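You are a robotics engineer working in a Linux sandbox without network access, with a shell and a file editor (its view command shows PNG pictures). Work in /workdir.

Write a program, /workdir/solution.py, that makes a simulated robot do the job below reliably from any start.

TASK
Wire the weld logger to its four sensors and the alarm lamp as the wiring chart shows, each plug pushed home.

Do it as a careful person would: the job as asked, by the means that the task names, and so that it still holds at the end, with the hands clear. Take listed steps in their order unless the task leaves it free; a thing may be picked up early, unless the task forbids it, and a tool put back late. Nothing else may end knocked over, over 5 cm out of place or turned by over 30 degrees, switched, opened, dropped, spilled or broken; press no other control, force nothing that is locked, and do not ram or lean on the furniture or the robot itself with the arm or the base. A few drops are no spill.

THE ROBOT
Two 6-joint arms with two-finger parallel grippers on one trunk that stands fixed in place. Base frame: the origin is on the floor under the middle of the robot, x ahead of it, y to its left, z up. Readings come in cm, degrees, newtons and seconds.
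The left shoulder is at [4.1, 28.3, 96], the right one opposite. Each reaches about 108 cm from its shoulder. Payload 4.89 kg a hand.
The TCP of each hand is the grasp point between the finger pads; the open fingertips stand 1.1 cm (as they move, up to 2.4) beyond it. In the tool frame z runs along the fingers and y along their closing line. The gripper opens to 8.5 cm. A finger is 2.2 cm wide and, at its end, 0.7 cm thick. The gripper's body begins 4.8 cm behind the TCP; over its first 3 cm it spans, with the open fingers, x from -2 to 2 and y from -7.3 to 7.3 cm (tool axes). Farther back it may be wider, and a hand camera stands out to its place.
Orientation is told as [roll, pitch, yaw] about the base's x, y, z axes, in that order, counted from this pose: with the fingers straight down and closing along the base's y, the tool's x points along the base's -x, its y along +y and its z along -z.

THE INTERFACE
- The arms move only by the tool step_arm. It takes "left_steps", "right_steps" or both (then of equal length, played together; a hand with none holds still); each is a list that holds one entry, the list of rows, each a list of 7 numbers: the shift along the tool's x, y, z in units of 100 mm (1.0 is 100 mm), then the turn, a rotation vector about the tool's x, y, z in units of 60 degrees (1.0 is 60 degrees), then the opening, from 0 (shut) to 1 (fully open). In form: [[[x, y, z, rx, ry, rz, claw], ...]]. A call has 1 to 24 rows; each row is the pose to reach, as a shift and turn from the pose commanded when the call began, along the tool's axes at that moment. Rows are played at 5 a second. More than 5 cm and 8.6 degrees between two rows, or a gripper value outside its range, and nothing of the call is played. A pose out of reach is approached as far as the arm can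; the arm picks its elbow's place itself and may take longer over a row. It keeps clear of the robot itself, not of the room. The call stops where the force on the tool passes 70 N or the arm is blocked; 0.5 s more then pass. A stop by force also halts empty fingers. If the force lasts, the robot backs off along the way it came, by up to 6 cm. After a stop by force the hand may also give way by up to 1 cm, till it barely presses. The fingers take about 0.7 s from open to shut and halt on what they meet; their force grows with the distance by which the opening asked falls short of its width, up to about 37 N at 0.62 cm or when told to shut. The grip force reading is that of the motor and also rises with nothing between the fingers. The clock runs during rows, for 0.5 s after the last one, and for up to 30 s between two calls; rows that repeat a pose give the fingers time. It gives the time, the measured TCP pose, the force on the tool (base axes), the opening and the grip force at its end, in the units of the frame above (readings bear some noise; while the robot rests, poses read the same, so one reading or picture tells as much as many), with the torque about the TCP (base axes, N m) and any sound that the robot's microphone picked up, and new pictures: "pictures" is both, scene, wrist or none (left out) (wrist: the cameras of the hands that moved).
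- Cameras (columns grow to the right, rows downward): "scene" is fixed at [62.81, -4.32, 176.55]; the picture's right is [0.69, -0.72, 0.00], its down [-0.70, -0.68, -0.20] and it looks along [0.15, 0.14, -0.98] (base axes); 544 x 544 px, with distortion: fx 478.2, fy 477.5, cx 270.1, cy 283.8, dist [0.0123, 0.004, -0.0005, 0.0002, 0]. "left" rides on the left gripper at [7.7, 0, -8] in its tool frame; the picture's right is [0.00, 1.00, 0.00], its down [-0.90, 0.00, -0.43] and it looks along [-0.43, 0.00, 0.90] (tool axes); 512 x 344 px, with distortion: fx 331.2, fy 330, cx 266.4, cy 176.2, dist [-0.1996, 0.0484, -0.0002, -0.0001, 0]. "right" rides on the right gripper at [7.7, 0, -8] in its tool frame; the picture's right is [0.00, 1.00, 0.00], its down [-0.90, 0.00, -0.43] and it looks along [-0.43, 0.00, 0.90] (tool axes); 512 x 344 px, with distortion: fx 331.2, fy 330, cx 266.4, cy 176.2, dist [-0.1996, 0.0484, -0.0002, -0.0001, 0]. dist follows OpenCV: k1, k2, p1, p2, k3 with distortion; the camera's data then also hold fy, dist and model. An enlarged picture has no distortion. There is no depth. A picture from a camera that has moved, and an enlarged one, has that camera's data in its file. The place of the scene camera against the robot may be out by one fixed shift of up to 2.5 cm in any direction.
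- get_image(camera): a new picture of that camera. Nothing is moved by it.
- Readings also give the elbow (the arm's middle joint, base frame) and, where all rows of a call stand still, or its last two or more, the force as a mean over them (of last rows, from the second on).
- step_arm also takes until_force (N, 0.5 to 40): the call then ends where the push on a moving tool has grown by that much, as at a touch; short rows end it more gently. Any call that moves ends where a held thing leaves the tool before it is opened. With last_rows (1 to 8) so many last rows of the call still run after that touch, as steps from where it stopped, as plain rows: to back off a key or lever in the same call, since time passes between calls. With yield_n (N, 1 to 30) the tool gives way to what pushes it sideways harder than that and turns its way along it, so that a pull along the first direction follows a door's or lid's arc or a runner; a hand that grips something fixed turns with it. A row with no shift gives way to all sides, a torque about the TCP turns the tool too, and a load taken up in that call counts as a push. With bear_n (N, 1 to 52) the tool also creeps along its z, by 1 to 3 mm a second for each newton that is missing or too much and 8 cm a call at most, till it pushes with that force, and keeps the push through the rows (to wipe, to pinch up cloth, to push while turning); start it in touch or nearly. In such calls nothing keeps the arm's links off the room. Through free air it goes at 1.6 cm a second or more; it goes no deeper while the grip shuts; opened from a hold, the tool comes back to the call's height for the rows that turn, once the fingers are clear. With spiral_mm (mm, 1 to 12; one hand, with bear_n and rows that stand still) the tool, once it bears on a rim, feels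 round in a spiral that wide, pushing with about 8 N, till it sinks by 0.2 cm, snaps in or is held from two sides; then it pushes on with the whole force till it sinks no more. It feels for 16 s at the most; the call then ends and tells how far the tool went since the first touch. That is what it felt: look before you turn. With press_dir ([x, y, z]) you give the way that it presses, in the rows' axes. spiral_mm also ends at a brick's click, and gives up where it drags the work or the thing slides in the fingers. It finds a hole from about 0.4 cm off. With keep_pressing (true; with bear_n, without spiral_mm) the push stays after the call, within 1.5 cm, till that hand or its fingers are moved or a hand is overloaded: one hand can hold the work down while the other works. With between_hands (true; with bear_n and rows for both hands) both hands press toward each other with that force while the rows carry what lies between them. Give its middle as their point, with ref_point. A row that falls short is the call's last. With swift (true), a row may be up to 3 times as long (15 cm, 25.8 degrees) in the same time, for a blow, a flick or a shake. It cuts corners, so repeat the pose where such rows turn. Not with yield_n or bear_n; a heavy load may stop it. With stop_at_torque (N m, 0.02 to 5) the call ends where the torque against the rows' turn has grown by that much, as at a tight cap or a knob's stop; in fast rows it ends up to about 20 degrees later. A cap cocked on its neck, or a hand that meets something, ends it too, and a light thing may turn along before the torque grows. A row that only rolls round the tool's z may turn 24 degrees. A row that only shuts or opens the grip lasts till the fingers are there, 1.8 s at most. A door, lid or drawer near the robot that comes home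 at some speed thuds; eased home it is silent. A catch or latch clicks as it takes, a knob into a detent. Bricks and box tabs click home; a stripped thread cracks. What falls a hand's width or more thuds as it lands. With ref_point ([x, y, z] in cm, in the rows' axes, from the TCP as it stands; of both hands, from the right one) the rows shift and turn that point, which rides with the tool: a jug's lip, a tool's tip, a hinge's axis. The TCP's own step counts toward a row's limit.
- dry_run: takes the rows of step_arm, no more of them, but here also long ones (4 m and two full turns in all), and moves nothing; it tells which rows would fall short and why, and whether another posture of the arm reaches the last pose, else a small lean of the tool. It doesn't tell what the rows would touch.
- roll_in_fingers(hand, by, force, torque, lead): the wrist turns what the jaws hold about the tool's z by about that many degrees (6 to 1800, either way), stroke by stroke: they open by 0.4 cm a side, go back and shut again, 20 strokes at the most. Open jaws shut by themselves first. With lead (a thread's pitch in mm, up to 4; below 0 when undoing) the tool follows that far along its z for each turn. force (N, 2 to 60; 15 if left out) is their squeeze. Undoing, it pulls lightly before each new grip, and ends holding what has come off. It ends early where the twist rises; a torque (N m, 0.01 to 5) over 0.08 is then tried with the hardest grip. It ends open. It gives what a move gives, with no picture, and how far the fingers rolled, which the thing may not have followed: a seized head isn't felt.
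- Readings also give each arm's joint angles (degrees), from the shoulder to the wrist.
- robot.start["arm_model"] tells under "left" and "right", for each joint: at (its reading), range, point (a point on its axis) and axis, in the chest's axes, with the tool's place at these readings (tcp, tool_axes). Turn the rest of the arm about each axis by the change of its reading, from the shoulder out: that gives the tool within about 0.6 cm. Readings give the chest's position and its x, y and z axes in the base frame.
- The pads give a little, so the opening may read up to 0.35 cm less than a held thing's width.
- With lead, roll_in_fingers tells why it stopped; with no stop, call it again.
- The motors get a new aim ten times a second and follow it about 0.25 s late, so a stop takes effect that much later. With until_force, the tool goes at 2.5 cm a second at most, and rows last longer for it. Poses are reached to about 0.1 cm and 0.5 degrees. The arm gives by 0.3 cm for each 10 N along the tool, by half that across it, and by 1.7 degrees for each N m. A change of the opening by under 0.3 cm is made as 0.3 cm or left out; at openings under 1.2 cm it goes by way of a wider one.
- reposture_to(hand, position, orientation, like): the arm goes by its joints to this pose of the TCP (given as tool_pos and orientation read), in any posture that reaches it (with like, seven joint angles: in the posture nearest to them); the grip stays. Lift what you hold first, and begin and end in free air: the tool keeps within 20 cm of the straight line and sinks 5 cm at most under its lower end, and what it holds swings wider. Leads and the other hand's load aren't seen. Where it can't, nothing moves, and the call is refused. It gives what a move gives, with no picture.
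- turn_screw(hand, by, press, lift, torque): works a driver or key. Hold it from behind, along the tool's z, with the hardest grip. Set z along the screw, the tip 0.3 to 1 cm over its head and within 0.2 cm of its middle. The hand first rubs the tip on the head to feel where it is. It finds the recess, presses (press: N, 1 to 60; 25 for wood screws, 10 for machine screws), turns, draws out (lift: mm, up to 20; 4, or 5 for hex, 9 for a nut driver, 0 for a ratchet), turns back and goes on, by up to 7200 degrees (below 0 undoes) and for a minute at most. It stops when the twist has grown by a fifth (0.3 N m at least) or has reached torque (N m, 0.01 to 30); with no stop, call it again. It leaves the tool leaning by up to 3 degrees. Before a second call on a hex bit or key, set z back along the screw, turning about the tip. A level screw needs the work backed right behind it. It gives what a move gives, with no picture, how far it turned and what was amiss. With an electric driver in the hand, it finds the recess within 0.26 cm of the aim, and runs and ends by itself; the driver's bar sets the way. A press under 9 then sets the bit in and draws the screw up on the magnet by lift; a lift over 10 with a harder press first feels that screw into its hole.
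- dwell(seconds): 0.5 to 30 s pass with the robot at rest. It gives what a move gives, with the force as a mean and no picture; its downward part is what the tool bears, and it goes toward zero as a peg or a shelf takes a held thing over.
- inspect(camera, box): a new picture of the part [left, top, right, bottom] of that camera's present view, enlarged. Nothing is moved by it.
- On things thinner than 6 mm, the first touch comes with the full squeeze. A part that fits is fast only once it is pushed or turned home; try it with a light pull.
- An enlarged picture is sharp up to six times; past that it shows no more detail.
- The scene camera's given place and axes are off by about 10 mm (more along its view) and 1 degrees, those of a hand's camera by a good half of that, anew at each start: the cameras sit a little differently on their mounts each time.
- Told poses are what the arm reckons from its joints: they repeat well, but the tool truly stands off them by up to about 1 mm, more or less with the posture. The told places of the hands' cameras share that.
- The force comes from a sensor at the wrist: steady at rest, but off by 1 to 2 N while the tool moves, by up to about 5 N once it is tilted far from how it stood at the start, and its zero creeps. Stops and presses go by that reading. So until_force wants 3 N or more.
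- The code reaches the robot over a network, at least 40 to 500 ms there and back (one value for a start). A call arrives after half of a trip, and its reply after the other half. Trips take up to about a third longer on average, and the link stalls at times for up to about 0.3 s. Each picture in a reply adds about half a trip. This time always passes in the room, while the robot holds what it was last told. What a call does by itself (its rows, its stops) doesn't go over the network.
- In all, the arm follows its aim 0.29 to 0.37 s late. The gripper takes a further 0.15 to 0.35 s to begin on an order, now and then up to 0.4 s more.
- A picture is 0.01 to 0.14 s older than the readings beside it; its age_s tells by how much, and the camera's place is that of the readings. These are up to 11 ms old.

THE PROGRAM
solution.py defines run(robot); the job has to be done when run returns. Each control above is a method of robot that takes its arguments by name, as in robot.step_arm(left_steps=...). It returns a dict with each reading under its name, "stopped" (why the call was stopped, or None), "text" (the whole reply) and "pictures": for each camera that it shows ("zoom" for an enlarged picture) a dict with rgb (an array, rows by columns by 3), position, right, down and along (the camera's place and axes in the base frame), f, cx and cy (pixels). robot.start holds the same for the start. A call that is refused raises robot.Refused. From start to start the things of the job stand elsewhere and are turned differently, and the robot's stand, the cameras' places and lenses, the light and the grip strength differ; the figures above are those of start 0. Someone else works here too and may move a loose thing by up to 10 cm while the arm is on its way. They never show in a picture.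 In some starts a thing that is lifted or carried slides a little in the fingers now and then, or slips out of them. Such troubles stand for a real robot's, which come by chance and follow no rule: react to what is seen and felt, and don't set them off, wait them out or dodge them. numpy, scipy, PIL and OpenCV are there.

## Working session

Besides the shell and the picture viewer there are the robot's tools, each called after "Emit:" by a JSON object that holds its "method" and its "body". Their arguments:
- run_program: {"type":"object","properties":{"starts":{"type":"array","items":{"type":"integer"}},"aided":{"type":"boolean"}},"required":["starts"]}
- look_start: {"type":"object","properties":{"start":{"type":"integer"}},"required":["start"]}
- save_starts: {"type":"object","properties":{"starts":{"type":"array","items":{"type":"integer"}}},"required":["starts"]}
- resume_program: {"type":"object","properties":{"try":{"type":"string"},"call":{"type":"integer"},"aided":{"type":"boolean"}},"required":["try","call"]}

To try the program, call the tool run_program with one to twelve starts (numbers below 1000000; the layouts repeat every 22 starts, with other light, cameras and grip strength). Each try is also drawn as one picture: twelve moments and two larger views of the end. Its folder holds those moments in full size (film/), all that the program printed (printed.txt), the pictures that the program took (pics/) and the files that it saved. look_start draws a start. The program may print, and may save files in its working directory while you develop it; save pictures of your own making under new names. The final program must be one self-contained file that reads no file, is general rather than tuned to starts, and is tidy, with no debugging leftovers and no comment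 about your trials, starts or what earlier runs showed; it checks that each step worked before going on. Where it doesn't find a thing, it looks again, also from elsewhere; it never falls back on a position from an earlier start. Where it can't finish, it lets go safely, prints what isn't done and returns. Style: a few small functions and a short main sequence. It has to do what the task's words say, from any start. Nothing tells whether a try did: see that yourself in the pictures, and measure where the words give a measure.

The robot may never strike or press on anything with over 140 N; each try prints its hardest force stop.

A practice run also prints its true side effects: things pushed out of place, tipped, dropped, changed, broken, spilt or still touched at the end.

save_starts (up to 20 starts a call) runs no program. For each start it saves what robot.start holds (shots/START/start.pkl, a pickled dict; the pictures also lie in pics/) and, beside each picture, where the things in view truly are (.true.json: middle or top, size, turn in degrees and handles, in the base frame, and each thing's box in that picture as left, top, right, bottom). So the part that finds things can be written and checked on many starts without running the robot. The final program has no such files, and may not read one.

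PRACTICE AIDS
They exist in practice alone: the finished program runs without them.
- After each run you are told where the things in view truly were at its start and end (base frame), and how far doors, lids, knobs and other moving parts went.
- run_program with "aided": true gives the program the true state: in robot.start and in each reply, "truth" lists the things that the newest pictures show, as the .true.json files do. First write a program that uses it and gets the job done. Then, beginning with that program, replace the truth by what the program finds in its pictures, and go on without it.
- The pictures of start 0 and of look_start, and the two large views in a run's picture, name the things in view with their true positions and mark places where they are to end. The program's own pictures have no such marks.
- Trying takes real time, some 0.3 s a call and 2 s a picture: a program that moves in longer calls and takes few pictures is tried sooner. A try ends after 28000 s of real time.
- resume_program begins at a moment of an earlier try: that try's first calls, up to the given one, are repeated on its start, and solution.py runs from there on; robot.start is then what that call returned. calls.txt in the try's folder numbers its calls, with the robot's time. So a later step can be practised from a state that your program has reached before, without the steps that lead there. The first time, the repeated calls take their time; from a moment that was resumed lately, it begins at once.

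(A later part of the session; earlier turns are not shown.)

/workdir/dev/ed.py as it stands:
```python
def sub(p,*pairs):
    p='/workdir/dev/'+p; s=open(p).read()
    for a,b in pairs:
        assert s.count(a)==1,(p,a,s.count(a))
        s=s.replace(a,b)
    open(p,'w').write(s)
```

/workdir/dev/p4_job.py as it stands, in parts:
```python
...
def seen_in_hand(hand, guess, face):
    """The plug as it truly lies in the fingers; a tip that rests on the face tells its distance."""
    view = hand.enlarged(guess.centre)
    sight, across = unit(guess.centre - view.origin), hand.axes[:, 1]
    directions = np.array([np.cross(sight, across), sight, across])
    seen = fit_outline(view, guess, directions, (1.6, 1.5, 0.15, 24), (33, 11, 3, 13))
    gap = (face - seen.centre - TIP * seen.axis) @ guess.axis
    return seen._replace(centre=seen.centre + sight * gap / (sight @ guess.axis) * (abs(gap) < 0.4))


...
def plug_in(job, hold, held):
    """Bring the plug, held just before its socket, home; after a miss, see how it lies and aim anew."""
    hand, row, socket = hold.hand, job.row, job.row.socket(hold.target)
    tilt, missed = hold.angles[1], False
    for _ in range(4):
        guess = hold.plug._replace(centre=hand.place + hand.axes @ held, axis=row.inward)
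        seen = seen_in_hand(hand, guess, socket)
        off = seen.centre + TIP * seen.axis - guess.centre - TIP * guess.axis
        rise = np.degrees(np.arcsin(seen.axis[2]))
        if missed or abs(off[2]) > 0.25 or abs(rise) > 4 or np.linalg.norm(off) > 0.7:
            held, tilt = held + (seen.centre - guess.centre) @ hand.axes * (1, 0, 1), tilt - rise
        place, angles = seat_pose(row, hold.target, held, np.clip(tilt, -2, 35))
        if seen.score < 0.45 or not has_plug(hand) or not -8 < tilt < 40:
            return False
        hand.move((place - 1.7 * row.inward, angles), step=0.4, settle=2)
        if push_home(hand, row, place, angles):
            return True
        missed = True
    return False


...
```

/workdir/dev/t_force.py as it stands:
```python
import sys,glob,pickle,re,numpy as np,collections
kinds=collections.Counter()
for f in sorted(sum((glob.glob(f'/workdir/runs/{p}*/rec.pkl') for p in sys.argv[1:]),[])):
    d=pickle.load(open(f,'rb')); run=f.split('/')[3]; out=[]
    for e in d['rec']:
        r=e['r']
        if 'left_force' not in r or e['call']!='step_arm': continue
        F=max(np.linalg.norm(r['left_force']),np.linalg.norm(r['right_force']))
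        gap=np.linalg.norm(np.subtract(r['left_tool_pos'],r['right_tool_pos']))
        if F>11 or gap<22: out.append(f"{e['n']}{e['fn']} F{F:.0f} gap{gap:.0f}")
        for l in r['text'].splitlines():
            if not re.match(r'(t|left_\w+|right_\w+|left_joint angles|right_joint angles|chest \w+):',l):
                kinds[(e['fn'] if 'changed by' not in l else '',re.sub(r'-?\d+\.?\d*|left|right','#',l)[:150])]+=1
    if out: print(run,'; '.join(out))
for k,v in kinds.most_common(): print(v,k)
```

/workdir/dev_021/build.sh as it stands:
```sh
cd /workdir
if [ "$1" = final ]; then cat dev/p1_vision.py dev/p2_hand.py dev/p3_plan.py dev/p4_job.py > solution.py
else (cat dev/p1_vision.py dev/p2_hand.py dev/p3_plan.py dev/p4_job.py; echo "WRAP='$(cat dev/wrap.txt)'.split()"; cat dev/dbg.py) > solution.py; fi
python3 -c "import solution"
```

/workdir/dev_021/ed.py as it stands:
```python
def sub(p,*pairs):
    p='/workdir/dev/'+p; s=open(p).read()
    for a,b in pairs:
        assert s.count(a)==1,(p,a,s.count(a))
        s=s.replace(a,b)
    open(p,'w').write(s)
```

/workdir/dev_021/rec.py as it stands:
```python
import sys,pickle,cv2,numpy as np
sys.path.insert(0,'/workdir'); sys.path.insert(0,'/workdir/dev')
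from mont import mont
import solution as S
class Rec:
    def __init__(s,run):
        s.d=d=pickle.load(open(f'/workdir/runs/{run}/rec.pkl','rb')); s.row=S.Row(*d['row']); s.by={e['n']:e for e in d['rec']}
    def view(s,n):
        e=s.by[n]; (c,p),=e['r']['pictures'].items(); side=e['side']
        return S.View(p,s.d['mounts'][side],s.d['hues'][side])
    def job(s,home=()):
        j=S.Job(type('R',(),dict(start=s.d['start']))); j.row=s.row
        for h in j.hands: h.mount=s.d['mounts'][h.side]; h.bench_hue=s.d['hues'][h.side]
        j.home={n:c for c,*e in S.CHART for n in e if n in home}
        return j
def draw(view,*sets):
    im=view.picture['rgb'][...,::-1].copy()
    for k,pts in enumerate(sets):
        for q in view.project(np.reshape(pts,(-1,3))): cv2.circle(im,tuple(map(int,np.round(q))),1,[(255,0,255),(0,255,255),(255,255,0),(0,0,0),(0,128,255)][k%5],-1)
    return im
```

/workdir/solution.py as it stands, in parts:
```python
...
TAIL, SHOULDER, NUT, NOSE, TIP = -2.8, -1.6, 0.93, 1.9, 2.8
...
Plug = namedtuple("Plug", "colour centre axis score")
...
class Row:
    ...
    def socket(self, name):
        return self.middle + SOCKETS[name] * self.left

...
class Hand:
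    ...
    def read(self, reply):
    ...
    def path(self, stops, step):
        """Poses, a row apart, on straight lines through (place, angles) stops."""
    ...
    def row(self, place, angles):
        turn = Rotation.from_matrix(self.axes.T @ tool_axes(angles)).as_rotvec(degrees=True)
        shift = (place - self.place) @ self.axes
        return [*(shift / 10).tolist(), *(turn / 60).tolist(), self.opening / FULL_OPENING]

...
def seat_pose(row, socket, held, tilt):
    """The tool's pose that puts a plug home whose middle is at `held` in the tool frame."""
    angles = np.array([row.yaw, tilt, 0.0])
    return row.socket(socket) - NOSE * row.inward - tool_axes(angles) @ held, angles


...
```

```bash
cd /workdir/dev; python3 - <<'E'
from ed import sub
sub('p4_job.py',
("(1.6, 1.5, 0.15, 24), (33, 11, 3, 13))","(1.6, 1.5, 0.24, 24), (33, 11, 5, 13))"),
("""        if missed or abs(off[2]) > 0.25 or abs(rise) > 4 or np.linalg.norm(off) > 0.7:
            held, tilt = held + (seen.centre - guess.centre) @ hand.axes * (1, 0, 1), tilt - rise
        place, angles = seat_pose(row, hold.target, held, np.clip(tilt, -2, 35))
""",
"""        slid = seen.score > 0.58 and (abs(off[2]) > 0.25 or abs(rise) > 4 or np.linalg.norm(off) > 0.7)
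        if slid or missed:
            held, tilt = held + (seen.centre - guess.centre) @ hand.axes * (1, 0, 1), tilt - rise
        held = held + (0, off @ hand.axes[:, 1], 0)
        place, angles = seat_pose(row, hold.target, held, np.clip(tilt, -2, 35))
"""))
E
cd /workdir; sh dev/build.sh; cat > dev/t_lat2.py <<'E'
import sys,glob,re; sys.path.insert(0,'/workdir/dev')
from rec import *
from solution import *
import solution as S, collections, time
G=collections.defaultdict(list)
for run in sys.argv[1:]:
    L=open(f'/workdir/runs/{run}/log.txt').read().splitlines(); R=Rec(run); job=R.job()
    for i,l in enumerate(L):
        m=re.search(r'\[(\d+) t\d+\] take: Hold\(side (\w) (\w+) .* s(\S+) z(\S+) -> (.*) c',l)
        if not m or m[6]=='None': continue
        j=next((k for k in range(i+1,len(L)) if 'survey:' in L[k] or 'look_at_seats' in L[k] or 'plug_in:' in L[k]),len(L)); T=L[i+1:j]
        k=[n for n,x in enumerate(T) if 'outline tip' in x]
        if not k: continue
        q=re.search(r'outline tip \[\s*(\S+)\s+(\S+)\s+([^\s\]]+)\s*\] rise (\S+) sc (\S+)',T[k[0]]); v=[float(x) for x in q.groups()]
        e=next(e for e in R.d['rec'] if e['call']=='inspect' and e['n']>int(m[1])); view=R.view(e['n']); s=R.row.socket(m[6])
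        hand=job.hands[m[2]=='r']; hand.read(R.by[e['n']-1]['r']); hand.enlarged=lambda p:view
        guess=Plug(m[3],s-(NOSE+2.6)*R.row.inward,R.row.inward,1)
        t=time.time(); seen=seen_in_hand(hand,guess,s); off=seen.centre+TIP*seen.axis-guess.centre-TIP*guess.axis
        print(run,e['n'],m[2],m[3],m[4],v,off.round(2),round(np.degrees(np.arcsin(seen.axis[2])),1),round(seen.score,2),round(time.time()-t,1))
E
python3 dev/t_lat2.py 025_start106 027_start120 028_start132 028_start133
```

```text
025_start106 34 r white -0.4 [0.18, -0.23, 0.0, -0.1, 0.64] [ 0.14 -0.23  0.06] -0.3 0.64 0.7
025_start106 58 r yellow -0.6 [0.43, -0.25, -0.09, 2.0, 0.64] [ 0.42 -0.28 -0.08] 1.8 0.64 0.6
025_start106 87 l red -0.7 [-0.08, -0.08, -0.02, -0.5, 0.72] [ 0.02 -0.15 -0.01] -0.2 0.72 0.6
025_start106 102 r yellow -0.6 [0.18, -0.23, -0.04, 0.4, 0.66] [ 0.26 -0.22 -0.09] 0.2 0.66 0.6
025_start106 120 l blue -0.7 [-0.09, -0.07, -0.04, -1.6, 0.68] [-0.11 -0.04 -0.1 ] -1.6 0.69 0.6
025_start106 136 r blue -0.7 [-0.19, -0.22, -0.03, -0.2, 0.63] [-0.23 -0.29 -0.17] -0.4 0.63 0.6
025_start106 151 r white -0.7 [0.18, -0.22, 0.26, 3.8, 0.64] [ 0.1  -0.27  0.21] 3.3 0.64 0.6
025_start106 167 l green -0.4 [-0.08, -0.07, -0.06, -0.3, 0.74] [ 0.   -0.09 -0.03] -0.0 0.74 0.6
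025_start106 183 r green -0.7 [-0.21, -0.23, 0.09, 3.8, 0.67] [-0.27 -0.3  -0.1 ] 4.1 0.67 0.6
025_start106 210 l green -0.7 [0.17, -0.07, -0.05, 0.8, 0.71] [ 0.18  0.02 -0.12] 0.8 0.71 0.6
025_start106 225 l red -0.7 [-0.02, -0.07, 0.02, -0.0, 0.7] [-0.04  0.04 -0.1 ] -0.4 0.71 0.6
027_start120 34 r yellow -0.6 [-0.21, 0.12, 0.11, -1.5, 0.66] [-0.17  0.2  -0.04] -1.2 0.66 0.7
027_start120 65 l red -0.7 [0.35, 0.16, -0.03, 1.0, 0.74] [ 0.31  0.16 -0.15] 0.8 0.74 0.6
027_start120 96 r white -0.1 [-0.36, 0.08, 0.06, -6.4, 0.59] [-0.46  0.06 -0.05] -6.4 0.59 0.6
027_start120 111 r yellow -1.2 [0.12, 0.13, -0.08, 1.2, 0.61] [ 0.17  0.2  -0.15] 1.2 0.61 0.6
027_start120 142 l green -0.7 [0.26, 0.15, -0.05, 0.0, 0.66] [ 0.32  0.11 -0.17] 0.0 0.66 0.7
027_start120 158 l green -0.7 [0.27, 0.14, -0.05, -0.0, 0.68] [ 0.18  0.16 -0.13] -0.2 0.68 0.6
027_start120 174 l white -0.7 [0.02, 0.1, 0.17, 2.0, 0.7] [-0.03  0.09  0.16] 1.7 0.7 0.5
027_start120 190 l red -0.7 [0.38, 0.13, -0.09, 0.2, 0.71] [ 0.32  0.16 -0.25] 0.0 0.71 0.6
027_start120 218 l blue 0.1 [0.19, 0.17, 0.22, 2.8, 0.71] [0.16 0.11 0.14] 3.0 0.71 0.6
027_start120 236 l blue -0.0 [0.14, 0.18, 0.02, -1.4, 0.63] [ 0.22  0.18 -0.07] -1.2 0.63 0.6
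028_start132 61 r white -0.7 [0.02, 0.05, 0.03, -0.6, 0.75] [-0.01  0.   -0.17] -0.6 0.75 0.6
028_start132 77 l green -0.6 [0.27, 0.1, -0.05, -0.2, 0.72] [ 0.21  0.15 -0.08] -0.2 0.72 0.6
028_start132 92 r yellow -0.7 [0.08, 0.0, -0.06, -0.8, 0.75] [ 0.01  0.   -0.17] -1.0 0.75 0.6
028_start132 107 r yellow -0.7 [0.04, 0.05, -0.02, -0.5, 0.74] [ 0.06 -0.   -0.14] -0.6 0.74 0.5
028_start132 123 l red -0.1 [0.23, 0.12, -0.03, 0.0, 0.75] [ 0.17  0.17 -0.26] 0.2 0.76 0.5
028_start132 138 r white -1.8 [1.06, 0.1, -0.43, 5.0, 0.56] [ 0.94  0.15 -0.48] 4.8 0.56 0.6
028_start132 179 l blue -0.6 [0.03, 0.1, -0.07, -5.6, 0.68] [ 0.06  0.1  -0.3 ] -5.6 0.68 0.5
028_start132 195 r blue -0.7 [0.08, 0.06, 0.09, -1.6, 0.74] [ 0.04  0.02 -0.08] -1.6 0.75 0.6
028_start132 212 l red -0.1 [0.33, 0.09, 0.04, -7.0, 0.73] [0.33 0.06 0.1 ] -7.0 0.73 0.6
028_start132 235 l green -1.1 [0.31, 0.06, 0.02, 1.9, 0.57] [0.21 0.03 0.03] 1.6 0.57 0.7
028_start132 415 l green -0.1 [0.01, 0.14, -0.06, -0.4, 0.68] [-0.03  0.12 -0.11] -0.5 0.68 0.6
028_start132 492 r blue -1.6 [-0.32, 0.04, 2.44, 19.8, 0.65] [-0.3   0.06  2.46] 20.4 0.65 0.5
028_start132 660 l red -0.6 [0.04, 0.11, 0.03, -0.7, 0.76] [ 0.02  0.12 -0.06] -0.8 0.76 0.5
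028_start133 47 r white -1.6 [0.78, -0.04, -0.4, 0.9, 0.56] [ 0.48 -0.05 -0.25] 0.0 0.57 0.6
028_start133 71 r white -0.7 [0.08, -0.11, 0.11, 0.0, 0.65] [ 0.09 -0.06 -0.13] 0.2 0.65 0.5
028_start133 86 r yellow -0.7 [0.13, -0.1, -0.05, -0.7, 0.68] [ 0.11 -0.06 -0.12] -0.5 0.68 0.5
028_start133 116 l red -1.2 [0.15, 0.03, -0.09, 1.2, 0.68] [ 0.25  0.02 -0.1 ] 1.4 0.68 0.5
028_start133 131 l blue -0.7 [0.02, 0.04, -0.01, 0.2, 0.69] [ 0.04  0.08 -0.09] 0.2 0.68 0.6
028_start133 146 r yellow -0.6 [0.16, -0.09, -0.02, 0.3, 0.69] [ 0.12 -0.12 -0.08] 0.2 0.69 0.6
028_start133 162 l green -0.5 [0.05, 0.01, -0.02, 0.4, 0.7] [-0.07  0.06 -0.07] 0.5 0.7 0.6
028_start133 180 l green -0.7 [-0.07, 0.0, -0.06, -0.9, 0.66] [-0.13  0.08 -0.07] -1.4 0.66 0.5
028_start133 196 l white -0.1 [0.05, 0.04, 0.05, -1.0, 0.68] [0.02 0.04 0.03] -1.0 0.69 0.6
028_start133 225 l blue -0.7 [-0.08, 0.03, -0.03, -0.9, 0.68] [-0.07  0.09 -0.14] -1.1 0.68 0.5
028_start133 241 l red -1.2 [0.2, 0.01, 1.22, 21.7, 0.57] [-0.61  0.2   1.4 ] 8.7 0.61 0.5
028_start133 256 l red -0.7 [-0.01, 0.01, -0.14, -5.6, 0.66] [-0.09  0.   -0.19] -5.6 0.66 0.5
```

Emit:
{"method": "run_program", "body": {"starts": [137,138,139,140,141,142,143,144,145,146,147,148]}}

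```text
start 137: the program ran to its end; ended at 1009 s after 363 calls; force stops 0; side effects: none; picture: runs/031_start137/film.png
truly, at the start (base frame, cm): red lead middle [69.4, 32.8, 74.4]; red plug middle [61.9, 17.8, 74.7], turned 145.0 degrees; red plug middle [65.0, 17.2, 74.7], turned 163.0 degrees; blue lead middle [71.4, 25.0, 74.4]; blue plug middle [67.5, 9.2, 74.7], turned 166.0 degrees; blue plug middle [71.1, 8.2, 74.7], turned 173.0 degrees; green lead middle [84.3, 36.3, 74.3]; green plug middle [80.1, 22.0, 74.7], turned -24.0 degrees; green plug middle [83.3, 19.6, 74.7], turned -10.0 degrees; yellow lead middle [65.1, -16.7, 74.3]; yellow plug middle [64.2, -0.2, 74.7], turned 6.0 degrees; yellow plug middle [68.3, -0.4, 74.7], turned 60.0 degrees; white lead middle [79.9, -28.1, 74.3]; white plug middle [75.2, -12.9, 74.7], turned 46.0 degrees; white plug middle [78.9, -11.3, 74.7], turned 30.0 degrees
truly, at the end (base frame, cm): red lead middle [73.3, 18.4, 76.3]; red plug middle [84.2, 37.0, 77.6], turned 94.0 degrees; red plug middle [84.2, 4.5, 77.6], turned 109.0 degrees; blue lead middle [72.6, 12.6, 76.3]; blue plug middle [84.2, -3.5, 77.6], turned 90.0 degrees; blue plug middle [84.2, 27.5, 77.6], turned 92.0 degrees; green lead middle [69.7, 15.5, 76.2]; green plug middle [84.2, 18.0, 77.5], turned -107.0 degrees; green plug middle [84.2, 8.5, 77.6], turned 90.0 degrees; yellow lead middle [68.8, -12.7, 75.5]; yellow plug middle [84.2, -7.5, 77.6], turned 74.0 degrees; yellow plug middle [84.2, -17.0, 77.6], turned -42.0 degrees; white lead middle [69.3, -12.7, 75.3]; white plug middle [84.2, 0.5, 77.6], turned 83.0 degrees; white plug middle [84.2, -26.5, 77.5], turned -66.0 degrees
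home 10 calls 363

start 138: the program ran to its end; ended at 789 s after 316 calls; force stops 0; side effects: none; picture: runs/031_start138/film.png
truly, at the start (base frame, cm): red lead middle [73.4, 14.4, 74.3]; red plug middle [71.1, -2.4, 74.7], turned 40.0 degrees; red plug middle [75.1, -1.6, 74.7], turned 21.0 degrees; blue lead middle [57.4, 20.4, 72.3]; blue plug middle [64.3, 5.7, 74.8], turned -142.0 degrees; blue plug middle [67.7, 8.2, 74.7], turned -143.0 degrees; green lead middle [74.8, 26.4, 74.4]; green plug middle [79.7, 9.8, 74.8], turned -147.0 degrees; green plug middle [83.9, 13.4, 74.7], turned 22.0 degrees; yellow lead middle [62.0, -31.9, 74.3]; yellow plug middle [64.4, -15.4, 74.7], turned 6.0 degrees; yellow plug middle [68.3, -16.6, 74.7], turned -10.0 degrees; white lead middle [72.1, -29.1, 74.3]; white plug middle [76.0, -13.1, 74.7], turned 156.0 degrees; white plug middle [79.7, -14.3, 74.7], turned 14.0 degrees
truly, at the end (base frame, cm): red lead middle [75.2, 16.8, 76.1]; red plug middle [84.2, 32.0, 77.6], turned 166.0 degrees; red plug middle [84.2, -0.5, 77.6], turned -92.0 degrees; blue lead middle [73.4, 9.2, 76.0]; blue plug middle [84.2, 22.5, 77.6], turned -90.0 degrees; blue plug middle [84.2, -8.5, 77.6], turned -91.0 degrees; green lead middle [75.1, 14.6, 76.7]; green plug middle [84.2, 13.0, 77.6], turned -90.0 degrees; green plug middle [84.2, 3.5, 77.6], turned 92.0 degrees; yellow lead middle [69.1, -20.0, 75.3]; yellow plug middle [84.2, -22.0, 77.6], turned -86.0 degrees; yellow plug middle [84.2, -12.5, 77.6], turned 86.0 degrees; white lead middle [69.5, -17.5, 75.4]; white plug middle [84.2, -4.5, 77.6], turned 76.0 degrees; white plug middle [84.2, -31.5, 77.6], turned 84.0 degrees
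home 10 calls 316

start 139: the program ran to its end; ended at 1094 s after 425 calls; force stops 0; side effects: none; picture: runs/031_start139/film.png
truly, at the start (base frame, cm): red lead middle [61.2, 15.3, 74.4]; red plug middle [61.2, -1.1, 74.7], turned -176.0 degrees; red plug middle [63.7, -1.0, 74.7], turned -171.0 degrees; blue lead middle [67.9, 8.7, 74.3]; blue plug middle [74.2, -6.5, 74.7], turned 28.0 degrees; blue plug middle [77.7, -4.8, 74.7], turned 41.0 degrees; green lead middle [72.3, 21.8, 74.3]; green plug middle [76.5, 5.7, 74.7], turned 62.0 degrees; green plug middle [80.2, 7.2, 74.7], turned 36.0 degrees; yellow lead middle [62.5, -31.4, 74.3]; yellow plug middle [63.8, -14.8, 74.7], turned -1.0 degrees; yellow plug middle [67.7, -15.6, 74.7], turned 53.0 degrees; white lead middle [78.9, -36.2, 74.3]; white plug middle [78.5, -19.6, 74.7], turned 30.0 degrees; white plug middle [82.4, -20.0, 74.7], turned 10.0 degrees
truly, at the end (base frame, cm): red lead middle [74.1, 10.5, 75.9]; red plug middle [84.2, -5.5, 77.6], turned 90.0 degrees; red plug middle [84.2, 27.0, 77.6], turned -142.0 degrees; blue lead middle [71.8, 2.1, 75.3]; blue plug middle [84.2, 17.5, 77.6], turned 110.0 degrees; blue plug middle [84.2, -13.5, 77.6], turned -104.0 degrees; green lead middle [78.4, 8.7, 76.6]; green plug middle [84.2, -1.5, 77.6], turned 91.0 degrees; green plug middle [84.2, 8.0, 77.6], turned -98.0 degrees; yellow lead middle [68.6, -23.3, 75.3]; yellow plug middle [84.2, -27.0, 77.6], turned -86.0 degrees; yellow plug middle [84.2, -17.5, 77.6], turned -78.0 degrees; white lead middle [71.6, -22.8, 75.6]; white plug middle [84.2, -36.5, 77.6], turned -75.0 degrees; white plug middle [84.2, -9.5, 77.5], turned -75.0 degrees
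home 10 calls 425

start 140: the program ran to its end; ended at 845 s after 340 calls; force stops 0; side effects: none; picture: runs/031_start140/film.png
truly, at the start (base frame, cm): red lead middle [71.5, 25.2, 74.6]; red plug middle [69.1, 8.3, 74.7], turned 172.0 degrees; red plug middle [72.2, 9.7, 74.7], turned -164.0 degrees; blue lead middle [68.8, 35.1, 74.3]; blue plug middle [67.9, 18.6, 74.7], turned 119.0 degrees; blue plug middle [72.2, 18.7, 74.7], turned 4.0 degrees; green lead middle [80.5, 24.1, 74.3]; green plug middle [78.3, 8.0, 74.7], turned 2.0 degrees; green plug middle [82.3, 7.4, 74.7], turned -2.0 degrees; yellow lead middle [59.5, -17.5, 74.0]; yellow plug middle [62.1, -1.1, 74.7], turned -16.0 degrees; yellow plug middle [66.0, -2.2, 74.7], turned -16.0 degrees; white lead middle [81.1, -21.9, 74.3]; white plug middle [75.6, -7.0, 74.7], turned 52.0 degrees; white plug middle [79.1, -5.2, 74.7], turned 35.0 degrees
truly, at the end (base frame, cm): red lead middle [71.8, 24.5, 76.0]; red plug middle [84.2, 9.5, 77.6], turned -52.0 degrees; red plug middle [84.2, 42.0, 77.6], turned 90.0 degrees; blue lead middle [72.1, 18.7, 76.2]; blue plug middle [84.2, 32.5, 77.6], turned -90.0 degrees; blue plug middle [84.2, 1.5, 77.6], turned 89.0 degrees; green lead middle [69.2, 19.6, 75.8]; green plug middle [84.2, 13.5, 77.7], turned -84.0 degrees; green plug middle [84.2, 23.0, 77.6], turned -92.0 degrees; yellow lead middle [72.7, -14.4, 75.6]; yellow plug middle [84.2, -12.0, 77.6], turned -91.0 degrees; yellow plug middle [84.2, -2.5, 77.6], turned -94.0 degrees; white lead middle [76.9, -12.4, 75.3]; white plug middle [84.2, -21.5, 77.6], turned 90.0 degrees; white plug middle [84.2, 5.5, 77.6], turned -98.0 degrees
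home 10 calls 340

start 141: the program ran to its end; ended at 832 s after 337 calls; force stops 0; side effects: none; picture: runs/031_start141/film.png
truly, at the start (base frame, cm): red lead middle [67.0, 25.7, 74.4]; red plug middle [61.4, 9.9, 74.8], turned 176.0 degrees; red plug middle [65.8, 9.3, 74.8], turned 176.0 degrees; blue lead middle [69.7, 13.7, 74.4]; blue plug middle [76.3, -1.5, 74.7], turned -149.0 degrees; blue plug middle [79.7, 0.5, 74.7], turned -150.0 degrees; green lead middle [70.4, 15.0, 74.5]; green plug middle [66.7, -0.9, 74.7], turned 58.0 degrees; green plug middle [70.1, 1.1, 74.7], turned 48.0 degrees; yellow lead middle [63.2, -26.0, 74.3]; yellow plug middle [63.6, -9.4, 74.7], turned 12.0 degrees; yellow plug middle [67.6, -9.9, 74.7], turned 152.0 degrees; white lead middle [70.3, -29.2, 74.3]; white plug middle [74.3, -13.0, 74.7], turned -11.0 degrees; white plug middle [78.0, -14.5, 74.7], turned -14.0 degrees
truly, at the end (base frame, cm): red lead middle [73.2, 15.1, 75.5]; red plug middle [84.2, 32.0, 77.6], turned -85.0 degrees; red plug middle [84.2, -0.5, 77.6], turned 179.0 degrees; blue lead middle [72.2, 7.6, 75.9]; blue plug middle [84.2, -8.5, 77.6], turned 91.0 degrees; blue plug middle [84.2, 22.5, 77.6], turned 90.0 degrees; green lead middle [70.8, 10.0, 75.8]; green plug middle [84.2, 13.0, 77.6], turned 96.0 degrees; green plug middle [84.2, 3.5, 77.6], turned 112.0 degrees; yellow lead middle [69.9, -20.6, 75.2]; yellow plug middle [84.2, -22.0, 77.6], turned 70.0 degrees; yellow plug middle [84.2, -12.5, 77.6], turned -68.0 degrees; white lead middle [69.5, -18.5, 75.3]; white plug middle [84.2, -4.5, 77.6], turned -18.0 degrees; white plug middle [84.2, -31.5, 77.6], turned -28.0 degrees
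home 10 calls 337

start 142: the program ran to its end; ended at 961 s after 388 calls; force stops 0; side effects: none; picture: runs/031_start142/film.png
truly, at the start (base frame, cm): red lead middle [67.4, 20.0, 74.3]; red plug middle [64.5, 5.3, 74.7], turned -6.0 degrees; red plug middle [68.0, 3.3, 74.7], turned 133.0 degrees; blue lead middle [72.1, 31.7, 74.4]; blue plug middle [70.0, 14.4, 74.7], turned 4.0 degrees; blue plug middle [72.6, 16.3, 74.7], turned 169.0 degrees; green lead middle [73.3, 21.3, 74.8]; green plug middle [75.0, 7.4, 74.7], turned 170.0 degrees; green plug middle [78.5, 4.4, 74.7], turned 16.0 degrees; yellow lead middle [59.6, -21.8, 74.1]; yellow plug middle [61.2, -5.3, 74.7], turned -13.0 degrees; yellow plug middle [65.1, -6.2, 74.7], turned -13.0 degrees; white lead middle [82.3, -21.3, 74.3]; white plug middle [76.4, -6.7, 74.7], turned 59.0 degrees; white plug middle [79.8, -4.7, 74.7], turned 38.0 degrees
truly, at the end (base frame, cm): red lead middle [73.1, 17.3, 76.8]; red plug middle [84.2, 37.0, 77.6], turned 101.0 degrees; red plug middle [84.2, 4.5, 77.6], turned 109.0 degrees; blue lead middle [71.6, 12.1, 76.3]; blue plug middle [84.2, 27.5, 77.6], turned 117.0 degrees; blue plug middle [84.2, -3.5, 77.6], turned -93.0 degrees; green lead middle [69.0, 9.5, 75.9]; green plug middle [84.2, 18.0, 77.6], turned 76.0 degrees; green plug middle [84.2, 8.5, 77.6], turned 90.0 degrees; yellow lead middle [69.8, -16.8, 76.2]; yellow plug middle [84.2, -17.0, 77.5], turned -87.0 degrees; yellow plug middle [84.2, -7.5, 77.6], turned -90.0 degrees; white lead middle [79.6, -17.0, 75.2]; white plug middle [84.2, -26.5, 77.6], turned 80.0 degrees; white plug middle [84.2, 0.5, 77.6], turned 89.0 degrees
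home 10 calls 388

start 143: the program ran to its end; ended at 721 s after 292 calls; force stops 0; side effects: none; picture: runs/031_start143/film.png
truly, at the start (base frame, cm): red lead middle [63.8, 21.8, 73.0]; red plug middle [65.9, 5.6, 74.8], turned -160.0 degrees; red plug middle [70.2, 6.9, 74.7], turned -161.0 degrees; blue lead middle [61.2, 9.7, 70.2]; blue plug middle [67.5, -3.4, 74.8], turned 26.0 degrees; blue plug middle [70.8, -1.1, 74.9], turned 172.0 degrees; green lead middle [81.3, 5.1, 74.3]; green plug middle [77.5, -11.1, 74.7], turned 33.0 degrees; green plug middle [81.5, -11.6, 74.7], turned 9.0 degrees; yellow lead middle [71.9, -46.2, 74.3]; yellow plug middle [72.2, -29.6, 74.7], turned 2.0 degrees; yellow plug middle [76.2, -30.2, 74.7], turned 57.0 degrees; white lead middle [80.2, -37.8, 74.3]; white plug middle [81.2, -21.3, 74.7], turned 25.0 degrees; white plug middle [85.1, -22.0, 74.7], turned 6.0 degrees
truly, at the end (base frame, cm): red lead middle [78.5, 6.3, 76.8]; red plug middle [89.2, 22.0, 77.6], turned 81.0 degrees; red plug middle [89.2, -10.5, 77.6], turned -90.0 degrees; blue lead middle [78.6, -2.7, 76.4]; blue plug middle [89.2, 12.5, 77.6], turned 88.0 degrees; blue plug middle [89.2, -18.5, 77.6], turned -86.0 degrees; green lead middle [77.5, 2.0, 76.3]; green plug middle [89.2, 3.0, 77.6], turned 98.0 degrees; green plug middle [89.2, -6.5, 77.6], turned 97.0 degrees; yellow lead middle [74.3, -30.2, 75.3]; yellow plug middle [89.2, -32.0, 77.6], turned 82.0 degrees; yellow plug middle [89.2, -22.5, 77.6], turned 65.0 degrees; white lead middle [74.4, -27.7, 75.5]; white plug middle [89.2, -14.5, 77.6], turned 74.0 degrees; white plug middle [89.2, -41.5, 77.6], turned -86.0 degrees
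home 10 calls 292

start 144: the program ran to its end; ended at 833 s after 302 calls; force stops 0; side effects: none; picture: runs/031_start144/film.png
truly, at the start (base frame, cm): red lead middle [62.2, 18.8, 74.3]; red plug middle [62.0, 2.2, 74.7], turned 21.0 degrees; red plug middle [66.0, 2.6, 74.7], turned 24.0 degrees; blue lead middle [65.5, 31.3, 74.3]; blue plug middle [69.1, 15.1, 74.7], turned 23.0 degrees; blue plug middle [72.8, 16.4, 74.7], turned 92.0 degrees; green lead middle [80.6, 23.2, 74.3]; green plug middle [79.5, 7.1, 74.7], turned 5.0 degrees; green plug middle [83.5, 6.6, 74.7], turned 1.0 degrees; yellow lead middle [67.7, -29.3, 74.3]; yellow plug middle [66.3, -12.8, 74.7], turned 8.0 degrees; yellow plug middle [70.3, -12.9, 74.7], turned 62.0 degrees; white lead middle [81.1, -27.7, 74.3]; white plug middle [75.7, -12.0, 74.7], turned 47.0 degrees; white plug middle [79.6, -11.2, 74.7], turned 28.0 degrees
truly, at the end (base frame, cm): red lead middle [71.6, 15.4, 76.2]; red plug middle [84.2, 32.0, 77.6], turned 103.0 degrees; red plug middle [84.2, -0.5, 77.6], turned 90.0 degrees; blue lead middle [69.9, 6.9, 75.7]; blue plug middle [84.2, -8.5, 77.6], turned 98.0 degrees; blue plug middle [84.2, 22.5, 77.6], turned 124.0 degrees; green lead middle [69.0, 10.5, 75.2]; green plug middle [84.2, 13.0, 77.6], turned 94.0 degrees; green plug middle [84.2, 3.5, 77.6], turned 99.0 degrees; yellow lead middle [68.6, -18.5, 75.4]; yellow plug middle [84.2, -22.0, 77.6], turned -72.0 degrees; yellow plug middle [84.2, -12.5, 77.6], turned 56.0 degrees; white lead middle [77.6, -20.9, 76.8]; white plug middle [84.2, -31.5, 77.6], turned -74.0 degrees; white plug middle [84.2, -4.5, 77.6], turned -77.0 degrees
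home 10 calls 302

start 145: the program ran to its end; ended at 208 s after 70 calls; force stops 0; side effects: none; picture: runs/031_start145/film.png
truly, at the start (base frame, cm): red lead middle [63.3, 18.9, 74.4]; red plug middle [70.1, 4.2, 74.7], turned -163.0 degrees; red plug middle [73.5, 6.3, 74.7], turned -155.0 degrees; blue lead middle [65.0, 30.1, 74.3]; blue plug middle [64.5, 13.5, 74.7], turned 25.0 degrees; blue plug middle [68.5, 13.9, 74.7], turned 156.0 degrees; green lead middle [83.3, 33.2, 74.3]; green plug middle [78.5, 18.3, 74.7], turned -17.0 degrees; green plug middle [82.0, 16.4, 74.7], turned -18.0 degrees; yellow lead middle [73.6, -7.8, 74.3]; yellow plug middle [78.8, 7.2, 74.7], turned -7.0 degrees; yellow plug middle [82.7, 6.3, 74.7], turned 9.0 degrees; white lead middle [78.6, -23.6, 74.3]; white plug middle [76.7, -7.1, 74.7], turned 151.0 degrees; white plug middle [80.7, -7.1, 74.7], turned 20.0 degrees
truly, at the end (base frame, cm): red lead middle [63.3, 18.9, 74.4]; red plug middle [70.1, 4.2, 74.7], turned -163.0 degrees; red plug middle [73.5, 6.3, 74.7], turned -155.0 degrees; blue lead middle [65.0, 30.1, 74.3]; blue plug middle [64.5, 13.5, 74.7], turned 25.0 degrees; blue plug middle [68.5, 13.9, 74.7], turned 156.0 degrees; green lead middle [83.3, 33.2, 74.3]; green plug middle [78.5, 18.3, 74.7], turned -17.0 degrees; green plug middle [82.0, 16.4, 74.7], turned -18.0 degrees; yellow lead middle [73.6, -7.8, 74.3]; yellow plug middle [78.8, 7.2, 74.7], turned -7.0 degrees; yellow plug middle [82.7, 6.3, 74.7], turned 9.0 degrees; white lead middle [78.6, -23.6, 74.3]; white plug middle [76.7, -7.1, 74.7], turned 151.0 degrees; white plug middle [80.7, -7.1, 74.7], turned 20.0 degrees
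Not done: no plug is seen to be home in CURRENT
Not done: no plug is seen to be home in VOLTAGE
Not done: no plug is seen to be home in GAS FLOW
Not done: no plug is seen to be home in A
Not done: no plug is seen to be home in B
Not done: no plug is seen to be home in C
Not done: no plug is seen to be home in D
Not done: no plug is seen to be home in E
Not done: no plug is seen to be home in WIRE SPEED
Not done: no plug is seen to be home in ALARM
home 0 calls 70

start 146: the program ran to its end; ended at 913 s after 350 calls; force stops 0; side effects: none; picture: runs/031_start146/film.png
truly, at the start (base frame, cm): red lead middle [63.4, 20.2, 74.3]; red plug middle [61.2, 3.9, 74.7], turned 133.0 degrees; red plug middle [67.6, 3.9, 74.7], turned -168.0 degrees; blue lead middle [65.3, 10.3, 74.4]; blue plug middle [65.8, -6.3, 74.7], turned -170.0 degrees; blue plug middle [69.8, -5.6, 74.7], turned -175.0 degrees; green lead middle [79.1, 26.9, 74.3]; green plug middle [77.4, 10.4, 74.7], turned 40.0 degrees; green plug middle [81.4, 10.5, 74.7], turned 16.0 degrees; yellow lead middle [61.6, -31.0, 74.3]; yellow plug middle [65.2, -14.8, 74.7], turned -18.0 degrees; yellow plug middle [68.9, -16.1, 74.7], turned -18.0 degrees; white lead middle [79.5, -42.7, 74.3]; white plug middle [79.6, -26.1, 74.7], turned 28.0 degrees; white plug middle [83.6, -26.6, 74.7], turned 9.0 degrees
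truly, at the end (base frame, cm): red lead middle [72.0, 9.8, 75.7]; red plug middle [84.2, 27.0, 77.6], turned -93.0 degrees; red plug middle [84.2, -5.5, 77.6], turned -92.0 degrees; blue lead middle [73.7, 1.2, 76.3]; blue plug middle [84.2, -13.5, 77.6], turned 91.0 degrees; blue plug middle [84.2, 17.5, 77.6], turned 93.0 degrees; green lead middle [69.5, 7.8, 75.7]; green plug middle [84.2, -1.5, 77.6], turned -91.0 degrees; green plug middle [84.2, 8.0, 77.6], turned 91.0 degrees; yellow lead middle [69.7, -18.7, 75.3]; yellow plug middle [84.2, -17.5, 77.6], turned -91.0 degrees; yellow plug middle [84.2, -27.0, 77.6], turned 99.0 degrees; white lead middle [71.0, -23.1, 75.5]; white plug middle [84.2, -36.5, 77.6], turned -52.0 degrees; white plug middle [84.2, -9.5, 77.6], turned -90.0 degrees
home 10 calls 350

start 147: the program ran to its end; ended at 876 s after 360 calls; force stops 0; side effects: none; picture: runs/031_start147/film.png
truly, at the start (base frame, cm): red lead middle [78.6, 5.4, 74.4]; red plug middle [74.4, -10.4, 74.7], turned 32.0 degrees; red plug middle [78.3, -10.7, 74.7], turned 152.0 degrees; blue lead middle [67.1, 13.1, 74.3]; blue plug middle [67.2, -3.5, 74.7], turned 20.0 degrees; blue plug middle [71.2, -3.0, 74.7], turned 44.0 degrees; green lead middle [81.4, 12.5, 74.4]; green plug middle [79.9, -2.6, 74.7], turned 35.0 degrees; green plug middle [83.6, -4.0, 74.7], turned -9.0 degrees; yellow lead middle [70.2, -32.5, 74.3]; yellow plug middle [63.3, -17.4, 74.7], turned 28.0 degrees; yellow plug middle [67.1, -16.2, 74.7], turned 82.0 degrees; white lead middle [78.8, -37.7, 74.3]; white plug middle [74.1, -21.7, 74.7], turned 44.0 degrees; white plug middle [78.0, -21.1, 74.7], turned 25.0 degrees
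truly, at the end (base frame, cm): red lead middle [70.3, 7.0, 75.2]; red plug middle [84.2, -10.4, 77.6], turned 123.0 degrees; red plug middle [84.2, 22.0, 77.6], turned 107.0 degrees; blue lead middle [69.9, -2.9, 75.7]; blue plug middle [84.2, -18.5, 77.6], turned -95.0 degrees; blue plug middle [84.2, 12.5, 77.6], turned 107.0 degrees; green lead middle [68.0, -0.8, 75.5]; green plug middle [84.2, -6.5, 77.6], turned -131.0 degrees; green plug middle [84.2, 3.0, 77.6], turned 91.0 degrees; yellow lead middle [70.3, -32.0, 75.3]; yellow plug middle [84.2, -32.0, 77.6], turned 52.0 degrees; yellow plug middle [84.2, -22.5, 77.6], turned -62.0 degrees; white lead middle [76.6, -32.3, 75.4]; white plug middle [84.2, -14.5, 77.6], turned -87.0 degrees; white plug middle [84.2, -41.5, 77.6], turned -77.0 degrees
home 10 calls 360

start 148: the program ran to its end; ended at 851 s after 332 calls; force stops 0; side effects: none; picture: runs/031_start148/film.png
truly, at the start (base frame, cm): red lead middle [67.5, 12.1, 74.4]; red plug middle [72.1, -4.4, 74.7], turned 25.0 degrees; red plug middle [75.3, -1.7, 74.7], turned 19.0 degrees; blue lead middle [63.6, 18.8, 74.3]; blue plug middle [66.5, 2.5, 74.7], turned 134.0 degrees; blue plug middle [70.3, 3.5, 74.7], turned -162.0 degrees; green lead middle [81.9, 20.3, 74.3]; green plug middle [78.4, 4.7, 74.7], turned -7.0 degrees; green plug middle [82.2, 3.4, 74.7], turned -10.0 degrees; yellow lead middle [55.3, -26.4, 69.4]; yellow plug middle [61.9, -12.9, 74.8], turned -33.0 degrees; yellow plug middle [64.7, -16.0, 74.8], turned -40.0 degrees; white lead middle [81.1, -27.2, 74.3]; white plug middle [76.8, -11.2, 74.7], turned 43.0 degrees; white plug middle [80.8, -10.6, 74.7], turned 24.0 degrees
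truly, at the end (base frame, cm): red lead middle [70.2, 9.9, 75.5]; red plug middle [84.2, -5.5, 77.6], turned -91.0 degrees; red plug middle [84.2, 27.0, 77.6], turned -130.0 degrees; blue lead middle [72.0, 2.4, 75.7]; blue plug middle [84.2, 17.5, 77.6], turned -91.0 degrees; blue plug middle [84.2, -13.5, 77.6], turned -101.0 degrees; green lead middle [72.3, 10.4, 75.2]; green plug middle [84.2, 8.0, 77.6], turned 100.0 degrees; green plug middle [84.2, -1.5, 77.6], turned -94.0 degrees; yellow lead middle [68.7, -23.6, 75.6]; yellow plug middle [84.2, -27.0, 77.6], turned -90.0 degrees; yellow plug middle [84.2, -17.5, 77.5], turned -85.0 degrees; white lead middle [71.7, -23.6, 75.9]; white plug middle [84.2, -9.5, 77.6], turned -89.0 degrees; white plug middle [84.2, -36.5, 77.6], turned 88.0 degrees
home 10 calls 332
```

```bash
cd /workdir; cat runs/031_start145/log.txt; cat dev/show.py; python3 - <<'E'
import pickle
d=pickle.load(open('/workdir/runs/031_start145/rec.pkl','rb'))
print([(e['n'],e['side'][0]) for e in d['rec'] if e['call']=='get_image'], d['row'])
E
python3 dev/t_force.py 031 | grep -v "^[0-9]* ("; python3 dev/sum.py $(cd runs; ls -d 031*) | grep -E "=====|MISS|NOT|LOST|F\]|thud|pop|fish"; cat dev/t_cal3.py
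```

```text
[69 t174] find_row: False cpu101
[86.  -8.7 -1. ] [array([0., 0., 0., 0., 0., 0.]), array([0., 0., 0., 0., 0., 0.])]
import sys,pickle,cv2; sys.path.insert(0,'/workdir/dev')
from mont import mont
d=pickle.load(open(f'/workdir/runs/{sys.argv[1]}/rec.pkl','rb')); ims=[]
def add(e):
    for c,p in (e['r'].get('pictures') or {}).items():
        im=p['rgb'][...,::-1].copy()
        if im.shape[0]>346: im=cv2.resize(im,None,fx=346/im.shape[0],fy=346/im.shape[0],interpolation=cv2.INTER_AREA)
        cv2.putText(im,f"{e['n']} {e['fn']} {c}",(4,14),0,.5,(0,255,255),1); ims.append(im)
pics=[e for e in d['rec'] if e['r'].get('pictures')]
for a in sys.argv[2:]:
    if '-' in a:
        lo,hi=map(int,a.split('-'))
        for e in pics:
            if lo<=e['n']<=hi: add(e)
    elif a.isdigit(): add([e for e in pics if e['n']<=int(a)][-1])
    else:
        for e in pics:
            if a in (e['fn'],e['call']): add(e)
mont(ims[:12],3 if len(ims)!=4 else 2,'/workdir/v/a.png')
[(2, 'l'), (3, 'r'), (5, 'l'), (7, 'l'), (9, 'l'), (11, 'l'), (13, 'l'), (15, 'r'), (17, 'r'), (19, 'r'), (21, 'r'), (23, 'r'), (25, 'l'), (26, 'r'), (28, 'l'), (30, 'l'), (32, 'l'), (34, 'l'), (36, 'l'), (38, 'r'), (40, 'r'), (42, 'r'), (44, 'r'), (46, 'r'), (48, 'l'), (49, 'r'), (51, 'l'), (53, 'l'), (55, 'l'), (57, 'l'), (59, 'l'), (61, 'r'), (63, 'r'), (65, 'r'), (67, 'r'), (69, 'r')] [86.  -8.7 -1. ]
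===== 031_start137
238 side l w70,-16 s-1.2 >C c1.5 fit(0.4,0.2,r-6,.69) [246 plug_in F] snap
266 SEATS 0.21/-0.12/.51 0.20/-0.01/.57 0.07/0.03/.51 0.23/0.03/.58 0.16/0.07/.58 0.10/0.03/.61 0.15/0.12/.59 0.16/0.04/.58 0.19/0.07/.49 0.16/0.04/.56 OUT:  CURRENT  VOLTAGE  GAS FLOW  A  B  C  D  E  WIRE SPEED  ALARM [272 press_again F] pressed [280 press_again F] pressed [288 press_again F] pressed [296 press_again F] pressed [305 press_again F] pressed [313 press_again F] pressed [321 press_again F] pressed [329 press_again F] pressed [337 press_again F] pressed [345 press_again F] pressed
===== 031_start138
219 SEATS 0.23/-0.05/.52 0.23/0.01/.55 0.20/0.04/.51 0.19/0.05/.57 0.24/0.02/.52 0.19/0.00/.64 0.20/0.08/.55 0.21/0.05/.52 0.21/0.05/.49 0.18/0.02/.50 OUT:  CURRENT  VOLTAGE  GAS FLOW  A  B  C  D  E  WIRE SPEED  ALARM [225 press_again F] pressed [233 press_again F] pressed [241 press_again F] pressed [249 press_again F] pressed [258 press_again F] pressed [266 press_again F] pressed [274 press_again F] pressed [282 press_again F] pressed [290 press_again F] pressed [298 press_again F] pressed
===== 031_start139
70 side r y64,-15 >WIRE c0.0 [75 carry LOST]
209 side l g80,7 >GAS  c0.1 [214 carry LOST]
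285 fish l g58,19 c4.0 sc0.00 to [1.17 0.5
328 SEATS 0.22/-0.00/.49 0.24/-0.01/.49 0.18/0.07/.43 0.22/0.03/.53 0.20/0.07/.53 0.07/0.03/.62 0.17/0.07/.58 0.20/0.07/.54 0.24/0.01/.50 0.21/-0.01/.53 OUT:  CURRENT  VOLTAGE  GAS FLOW  A  B  C  D  E  WIRE SPEED  ALARM [334 press_again F] pressed [342 press_again F] pressed [350 press_again F] pressed [358 press_again F] pressed [367 press_again F] pressed [375 press_again F] pressed [383 press_again F] pressed [391 press_again F] pressed [399 press_again F] pressed [407 press_again F] pressed
===== 031_start140
243 SEATS 0.26/-0.03/.52 0.26/-0.02/.53 0.21/-0.00/.46 0.27/-0.01/.51 0.21/0.04/.53 0.17/0.02/.62 0.18/0.08/.55 0.17/0.07/.54 0.22/0.07/.48 0.17/0.07/.52 OUT:  CURRENT  VOLTAGE  GAS FLOW  A  B  C  D  E  WIRE SPEED  ALARM [249 press_again F] pressed [257 press_again F] pressed [265 press_again F] pressed [273 press_again F] pressed [282 press_again F] pressed [290 press_again F] pressed [298 press_again F] pressed [306 press_again F] pressed [314 press_again F] pressed [322 press_again F] pressed
===== 031_start141
188 side l g71,21 s-0.1 >A c1.5 sc0.42 [193 carry F]
240 SEATS 0.13/-0.09/.49 0.20/-0.02/.50 0.15/0.25/.40 0.22/0.02/.54 0.23/0.07/.63 0.17/0.01/.69 0.21/0.09/.65 0.21/0.04/.63 0.24/0.06/.56 0.20/0.06/.61 OUT:  CURRENT  VOLTAGE  GAS FLOW  A  B  C  D  E  WIRE SPEED  ALARM [246 press_again F] pressed [254 press_again F] pressed [262 press_again F] pressed [270 press_again F] pressed [279 press_again F] pressed [287 press_again F] pressed [295 press_again F] pressed [303 press_again F] pressed [311 press_again F] pressed [319 press_again F] pressed
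===== 031_start142
173 fish r y58,-17 c4.0 sc0.00 to [0.97 0.5
251 side r b73,12 s-1.8 >D c1.7 sc0.54 [256 carry F]
291 SEATS 0.08/-0.26/.43 0.23/-0.02/.51 0.21/0.00/.46 0.24/0.01/.54 0.20/0.12/.52 0.18/0.03/.63 0.15/0.07/.59 0.20/0.07/.55 0.15/0.06/.48 0.23/0.06/.50 OUT:  CURRENT  VOLTAGE  GAS FLOW  A  B  C  D  E  WIRE SPEED  ALARM [297 press_again F] pressed [305 press_again F] pressed [313 press_again F] pressed [321 press_again F] pressed [330 press_again F] pressed [338 press_again F] pressed [346 press_again F] pressed [354 press_again F] pressed [362 press_again F] pressed [370 press_again F] pressed
===== 031_start143
195 SEATS 0.21/0.01/.56 0.21/0.01/.56 0.20/-0.00/.49 0.20/0.03/.56 0.21/0.04/.66 0.17/0.03/.76 0.16/0.08/.67 0.21/0.06/.66 0.20/-0.00/.58 0.19/0.03/.62 OUT:  CURRENT  VOLTAGE  GAS FLOW  A  B  C  D  E  WIRE SPEED  ALARM [201 press_again F] pressed [209 press_again F] pressed [217 press_again F] pressed [225 press_again F] pressed [234 press_again F] pressed [242 press_again F] pressed [250 press_again F] pressed [258 press_again F] pressed [266 press_again F] pressed [274 press_again F] pressed
===== 031_start144
205 SEATS 0.21/0.04/.57 0.19/0.04/.57 0.19/0.02/.51 0.22/0.01/.58 0.18/0.03/.57 0.16/-0.00/.68 0.17/0.06/.61 0.19/0.05/.59 0.22/0.05/.53 0.18/0.04/.59 OUT:  CURRENT  VOLTAGE  GAS FLOW  A  B  C  D  E  WIRE SPEED  ALARM [211 press_again F] pressed [219 press_again F] pressed [227 press_again F] pressed [235 press_again F] pressed [244 press_again F] pressed [252 press_again F] pressed [260 press_again F] pressed [268 press_again F] pressed [276 press_again F] pressed [284 press_again F] pressed
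===== 031_start145
===== 031_start146
253 SEATS 0.23/-0.10/.55 0.26/-0.05/.60 0.21/0.03/.55 0.17/0.07/.61 0.24/0.04/.59 0.22/0.04/.69 0.21/0.05/.62 0.23/0.04/.60 0.20/0.02/.55 0.16/0.02/.60 OUT:  CURRENT  VOLTAGE  GAS FLOW  A  B  C  D  E  WIRE SPEED  ALARM [259 press_again F] pressed [267 press_again F] pressed [275 press_again F] pressed [283 press_again F] pressed [292 press_again F] pressed [300 press_again F] pressed [308 press_again F] pressed [316 press_again F] pressed [324 press_again F] pressed [332 press_again F] pressed
===== 031_start147
263 SEATS 0.17/0.00/.52 0.18/0.01/.52 0.20/0.06/.46 0.20/0.04/.54 0.18/0.08/.59 0.18/0.07/.72 0.17/0.09/.64 0.18/0.09/.60 0.24/0.04/.55 0.24/0.02/.59 OUT:  CURRENT  VOLTAGE  GAS FLOW  A  B  C  D  E  WIRE SPEED  ALARM [269 press_again F] pressed [277 press_again F] pressed [285 press_again F] pressed [293 press_again F] pressed [302 press_again F] pressed [310 press_again F] pressed [318 press_again F] pressed [326 press_again F] pressed [334 press_again F] pressed [342 press_again F] pressed
===== 031_start148
235 SEATS 0.27/-0.00/.58 0.29/-0.01/.58 0.19/0.04/.54 0.21/0.00/.59 0.25/0.04/.61 0.22/0.02/.67 0.22/0.06/.64 0.15/0.10/.62 0.22/0.03/.55 0.16/0.06/.57 OUT:  CURRENT  VOLTAGE  GAS FLOW  A  B  C  D  E  WIRE SPEED  ALARM [241 press_again F] pressed [249 press_again F] pressed [257 press_again F] pressed [265 press_again F] pressed [274 press_again F] pressed [282 press_again F] pressed [290 press_again F] pressed [298 press_again F] pressed [306 press_again F] pressed [314 press_again F] pressed
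import sys,glob,time; sys.path.insert(0,'/workdir/dev')
from rec import *
from solution import *
np.set_printoptions(precision=2,suppress=True,linewidth=200)
rng=np.random.default_rng(int(sys.argv[2])); amp=float(sys.argv[1])
for f in sorted(sum((glob.glob(f'/workdir/runs/{p}*/rec.pkl') for p in sys.argv[3:]),[])):
    run=f.split('/')[3]; R=Rec(run)
    pics=[(e['side'],e['r']['pictures'][e['side']]) for e in R.d['rec'] if e['fn']=='find_row' and e['call']=='get_image']
    if len(pics)<12: continue
    want={s:rng.normal(0,1,6)*np.array([.36,.36,.5,.38,.38,.38])*amp for s in ('left','right')}
    if amp:
        def pert(s,p):
            v=View(p,R.d['mounts'][s]); v=View({**p,'position':v.origin,'right':v.axes[0],'down':v.axes[1],'along':v.axes[2]},-want[s])
            return s,{**p,'position':v.origin,'right':v.axes[0],'down':v.axes[1],'along':v.axes[2]}
        pics=[pert(*q) for q in pics]
    else: want=R.d['mounts']
    t=time.time()
    sc,row=guess_row(pics); g=row.pose-R.row.pose
    mounts={'left':np.zeros(6),'right':np.zeros(6)}; ns=[]
    for reach in (2.4,1,.3):
        row,mounts,n=adjust(pics,row,mounts,reach); ns.append(n)
    print(run[4:],'sc%.2f'%sc,g.round(1),ns,'row%.2f'%abs(row.pose-R.row.pose).max(),['%.2f'%abs(mounts[s]-want[s]).max() for s in want],'max%.1f'%max(abs(w).max() for w in want.values()),'%.0fs'%(time.time()-t),flush=True)
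```

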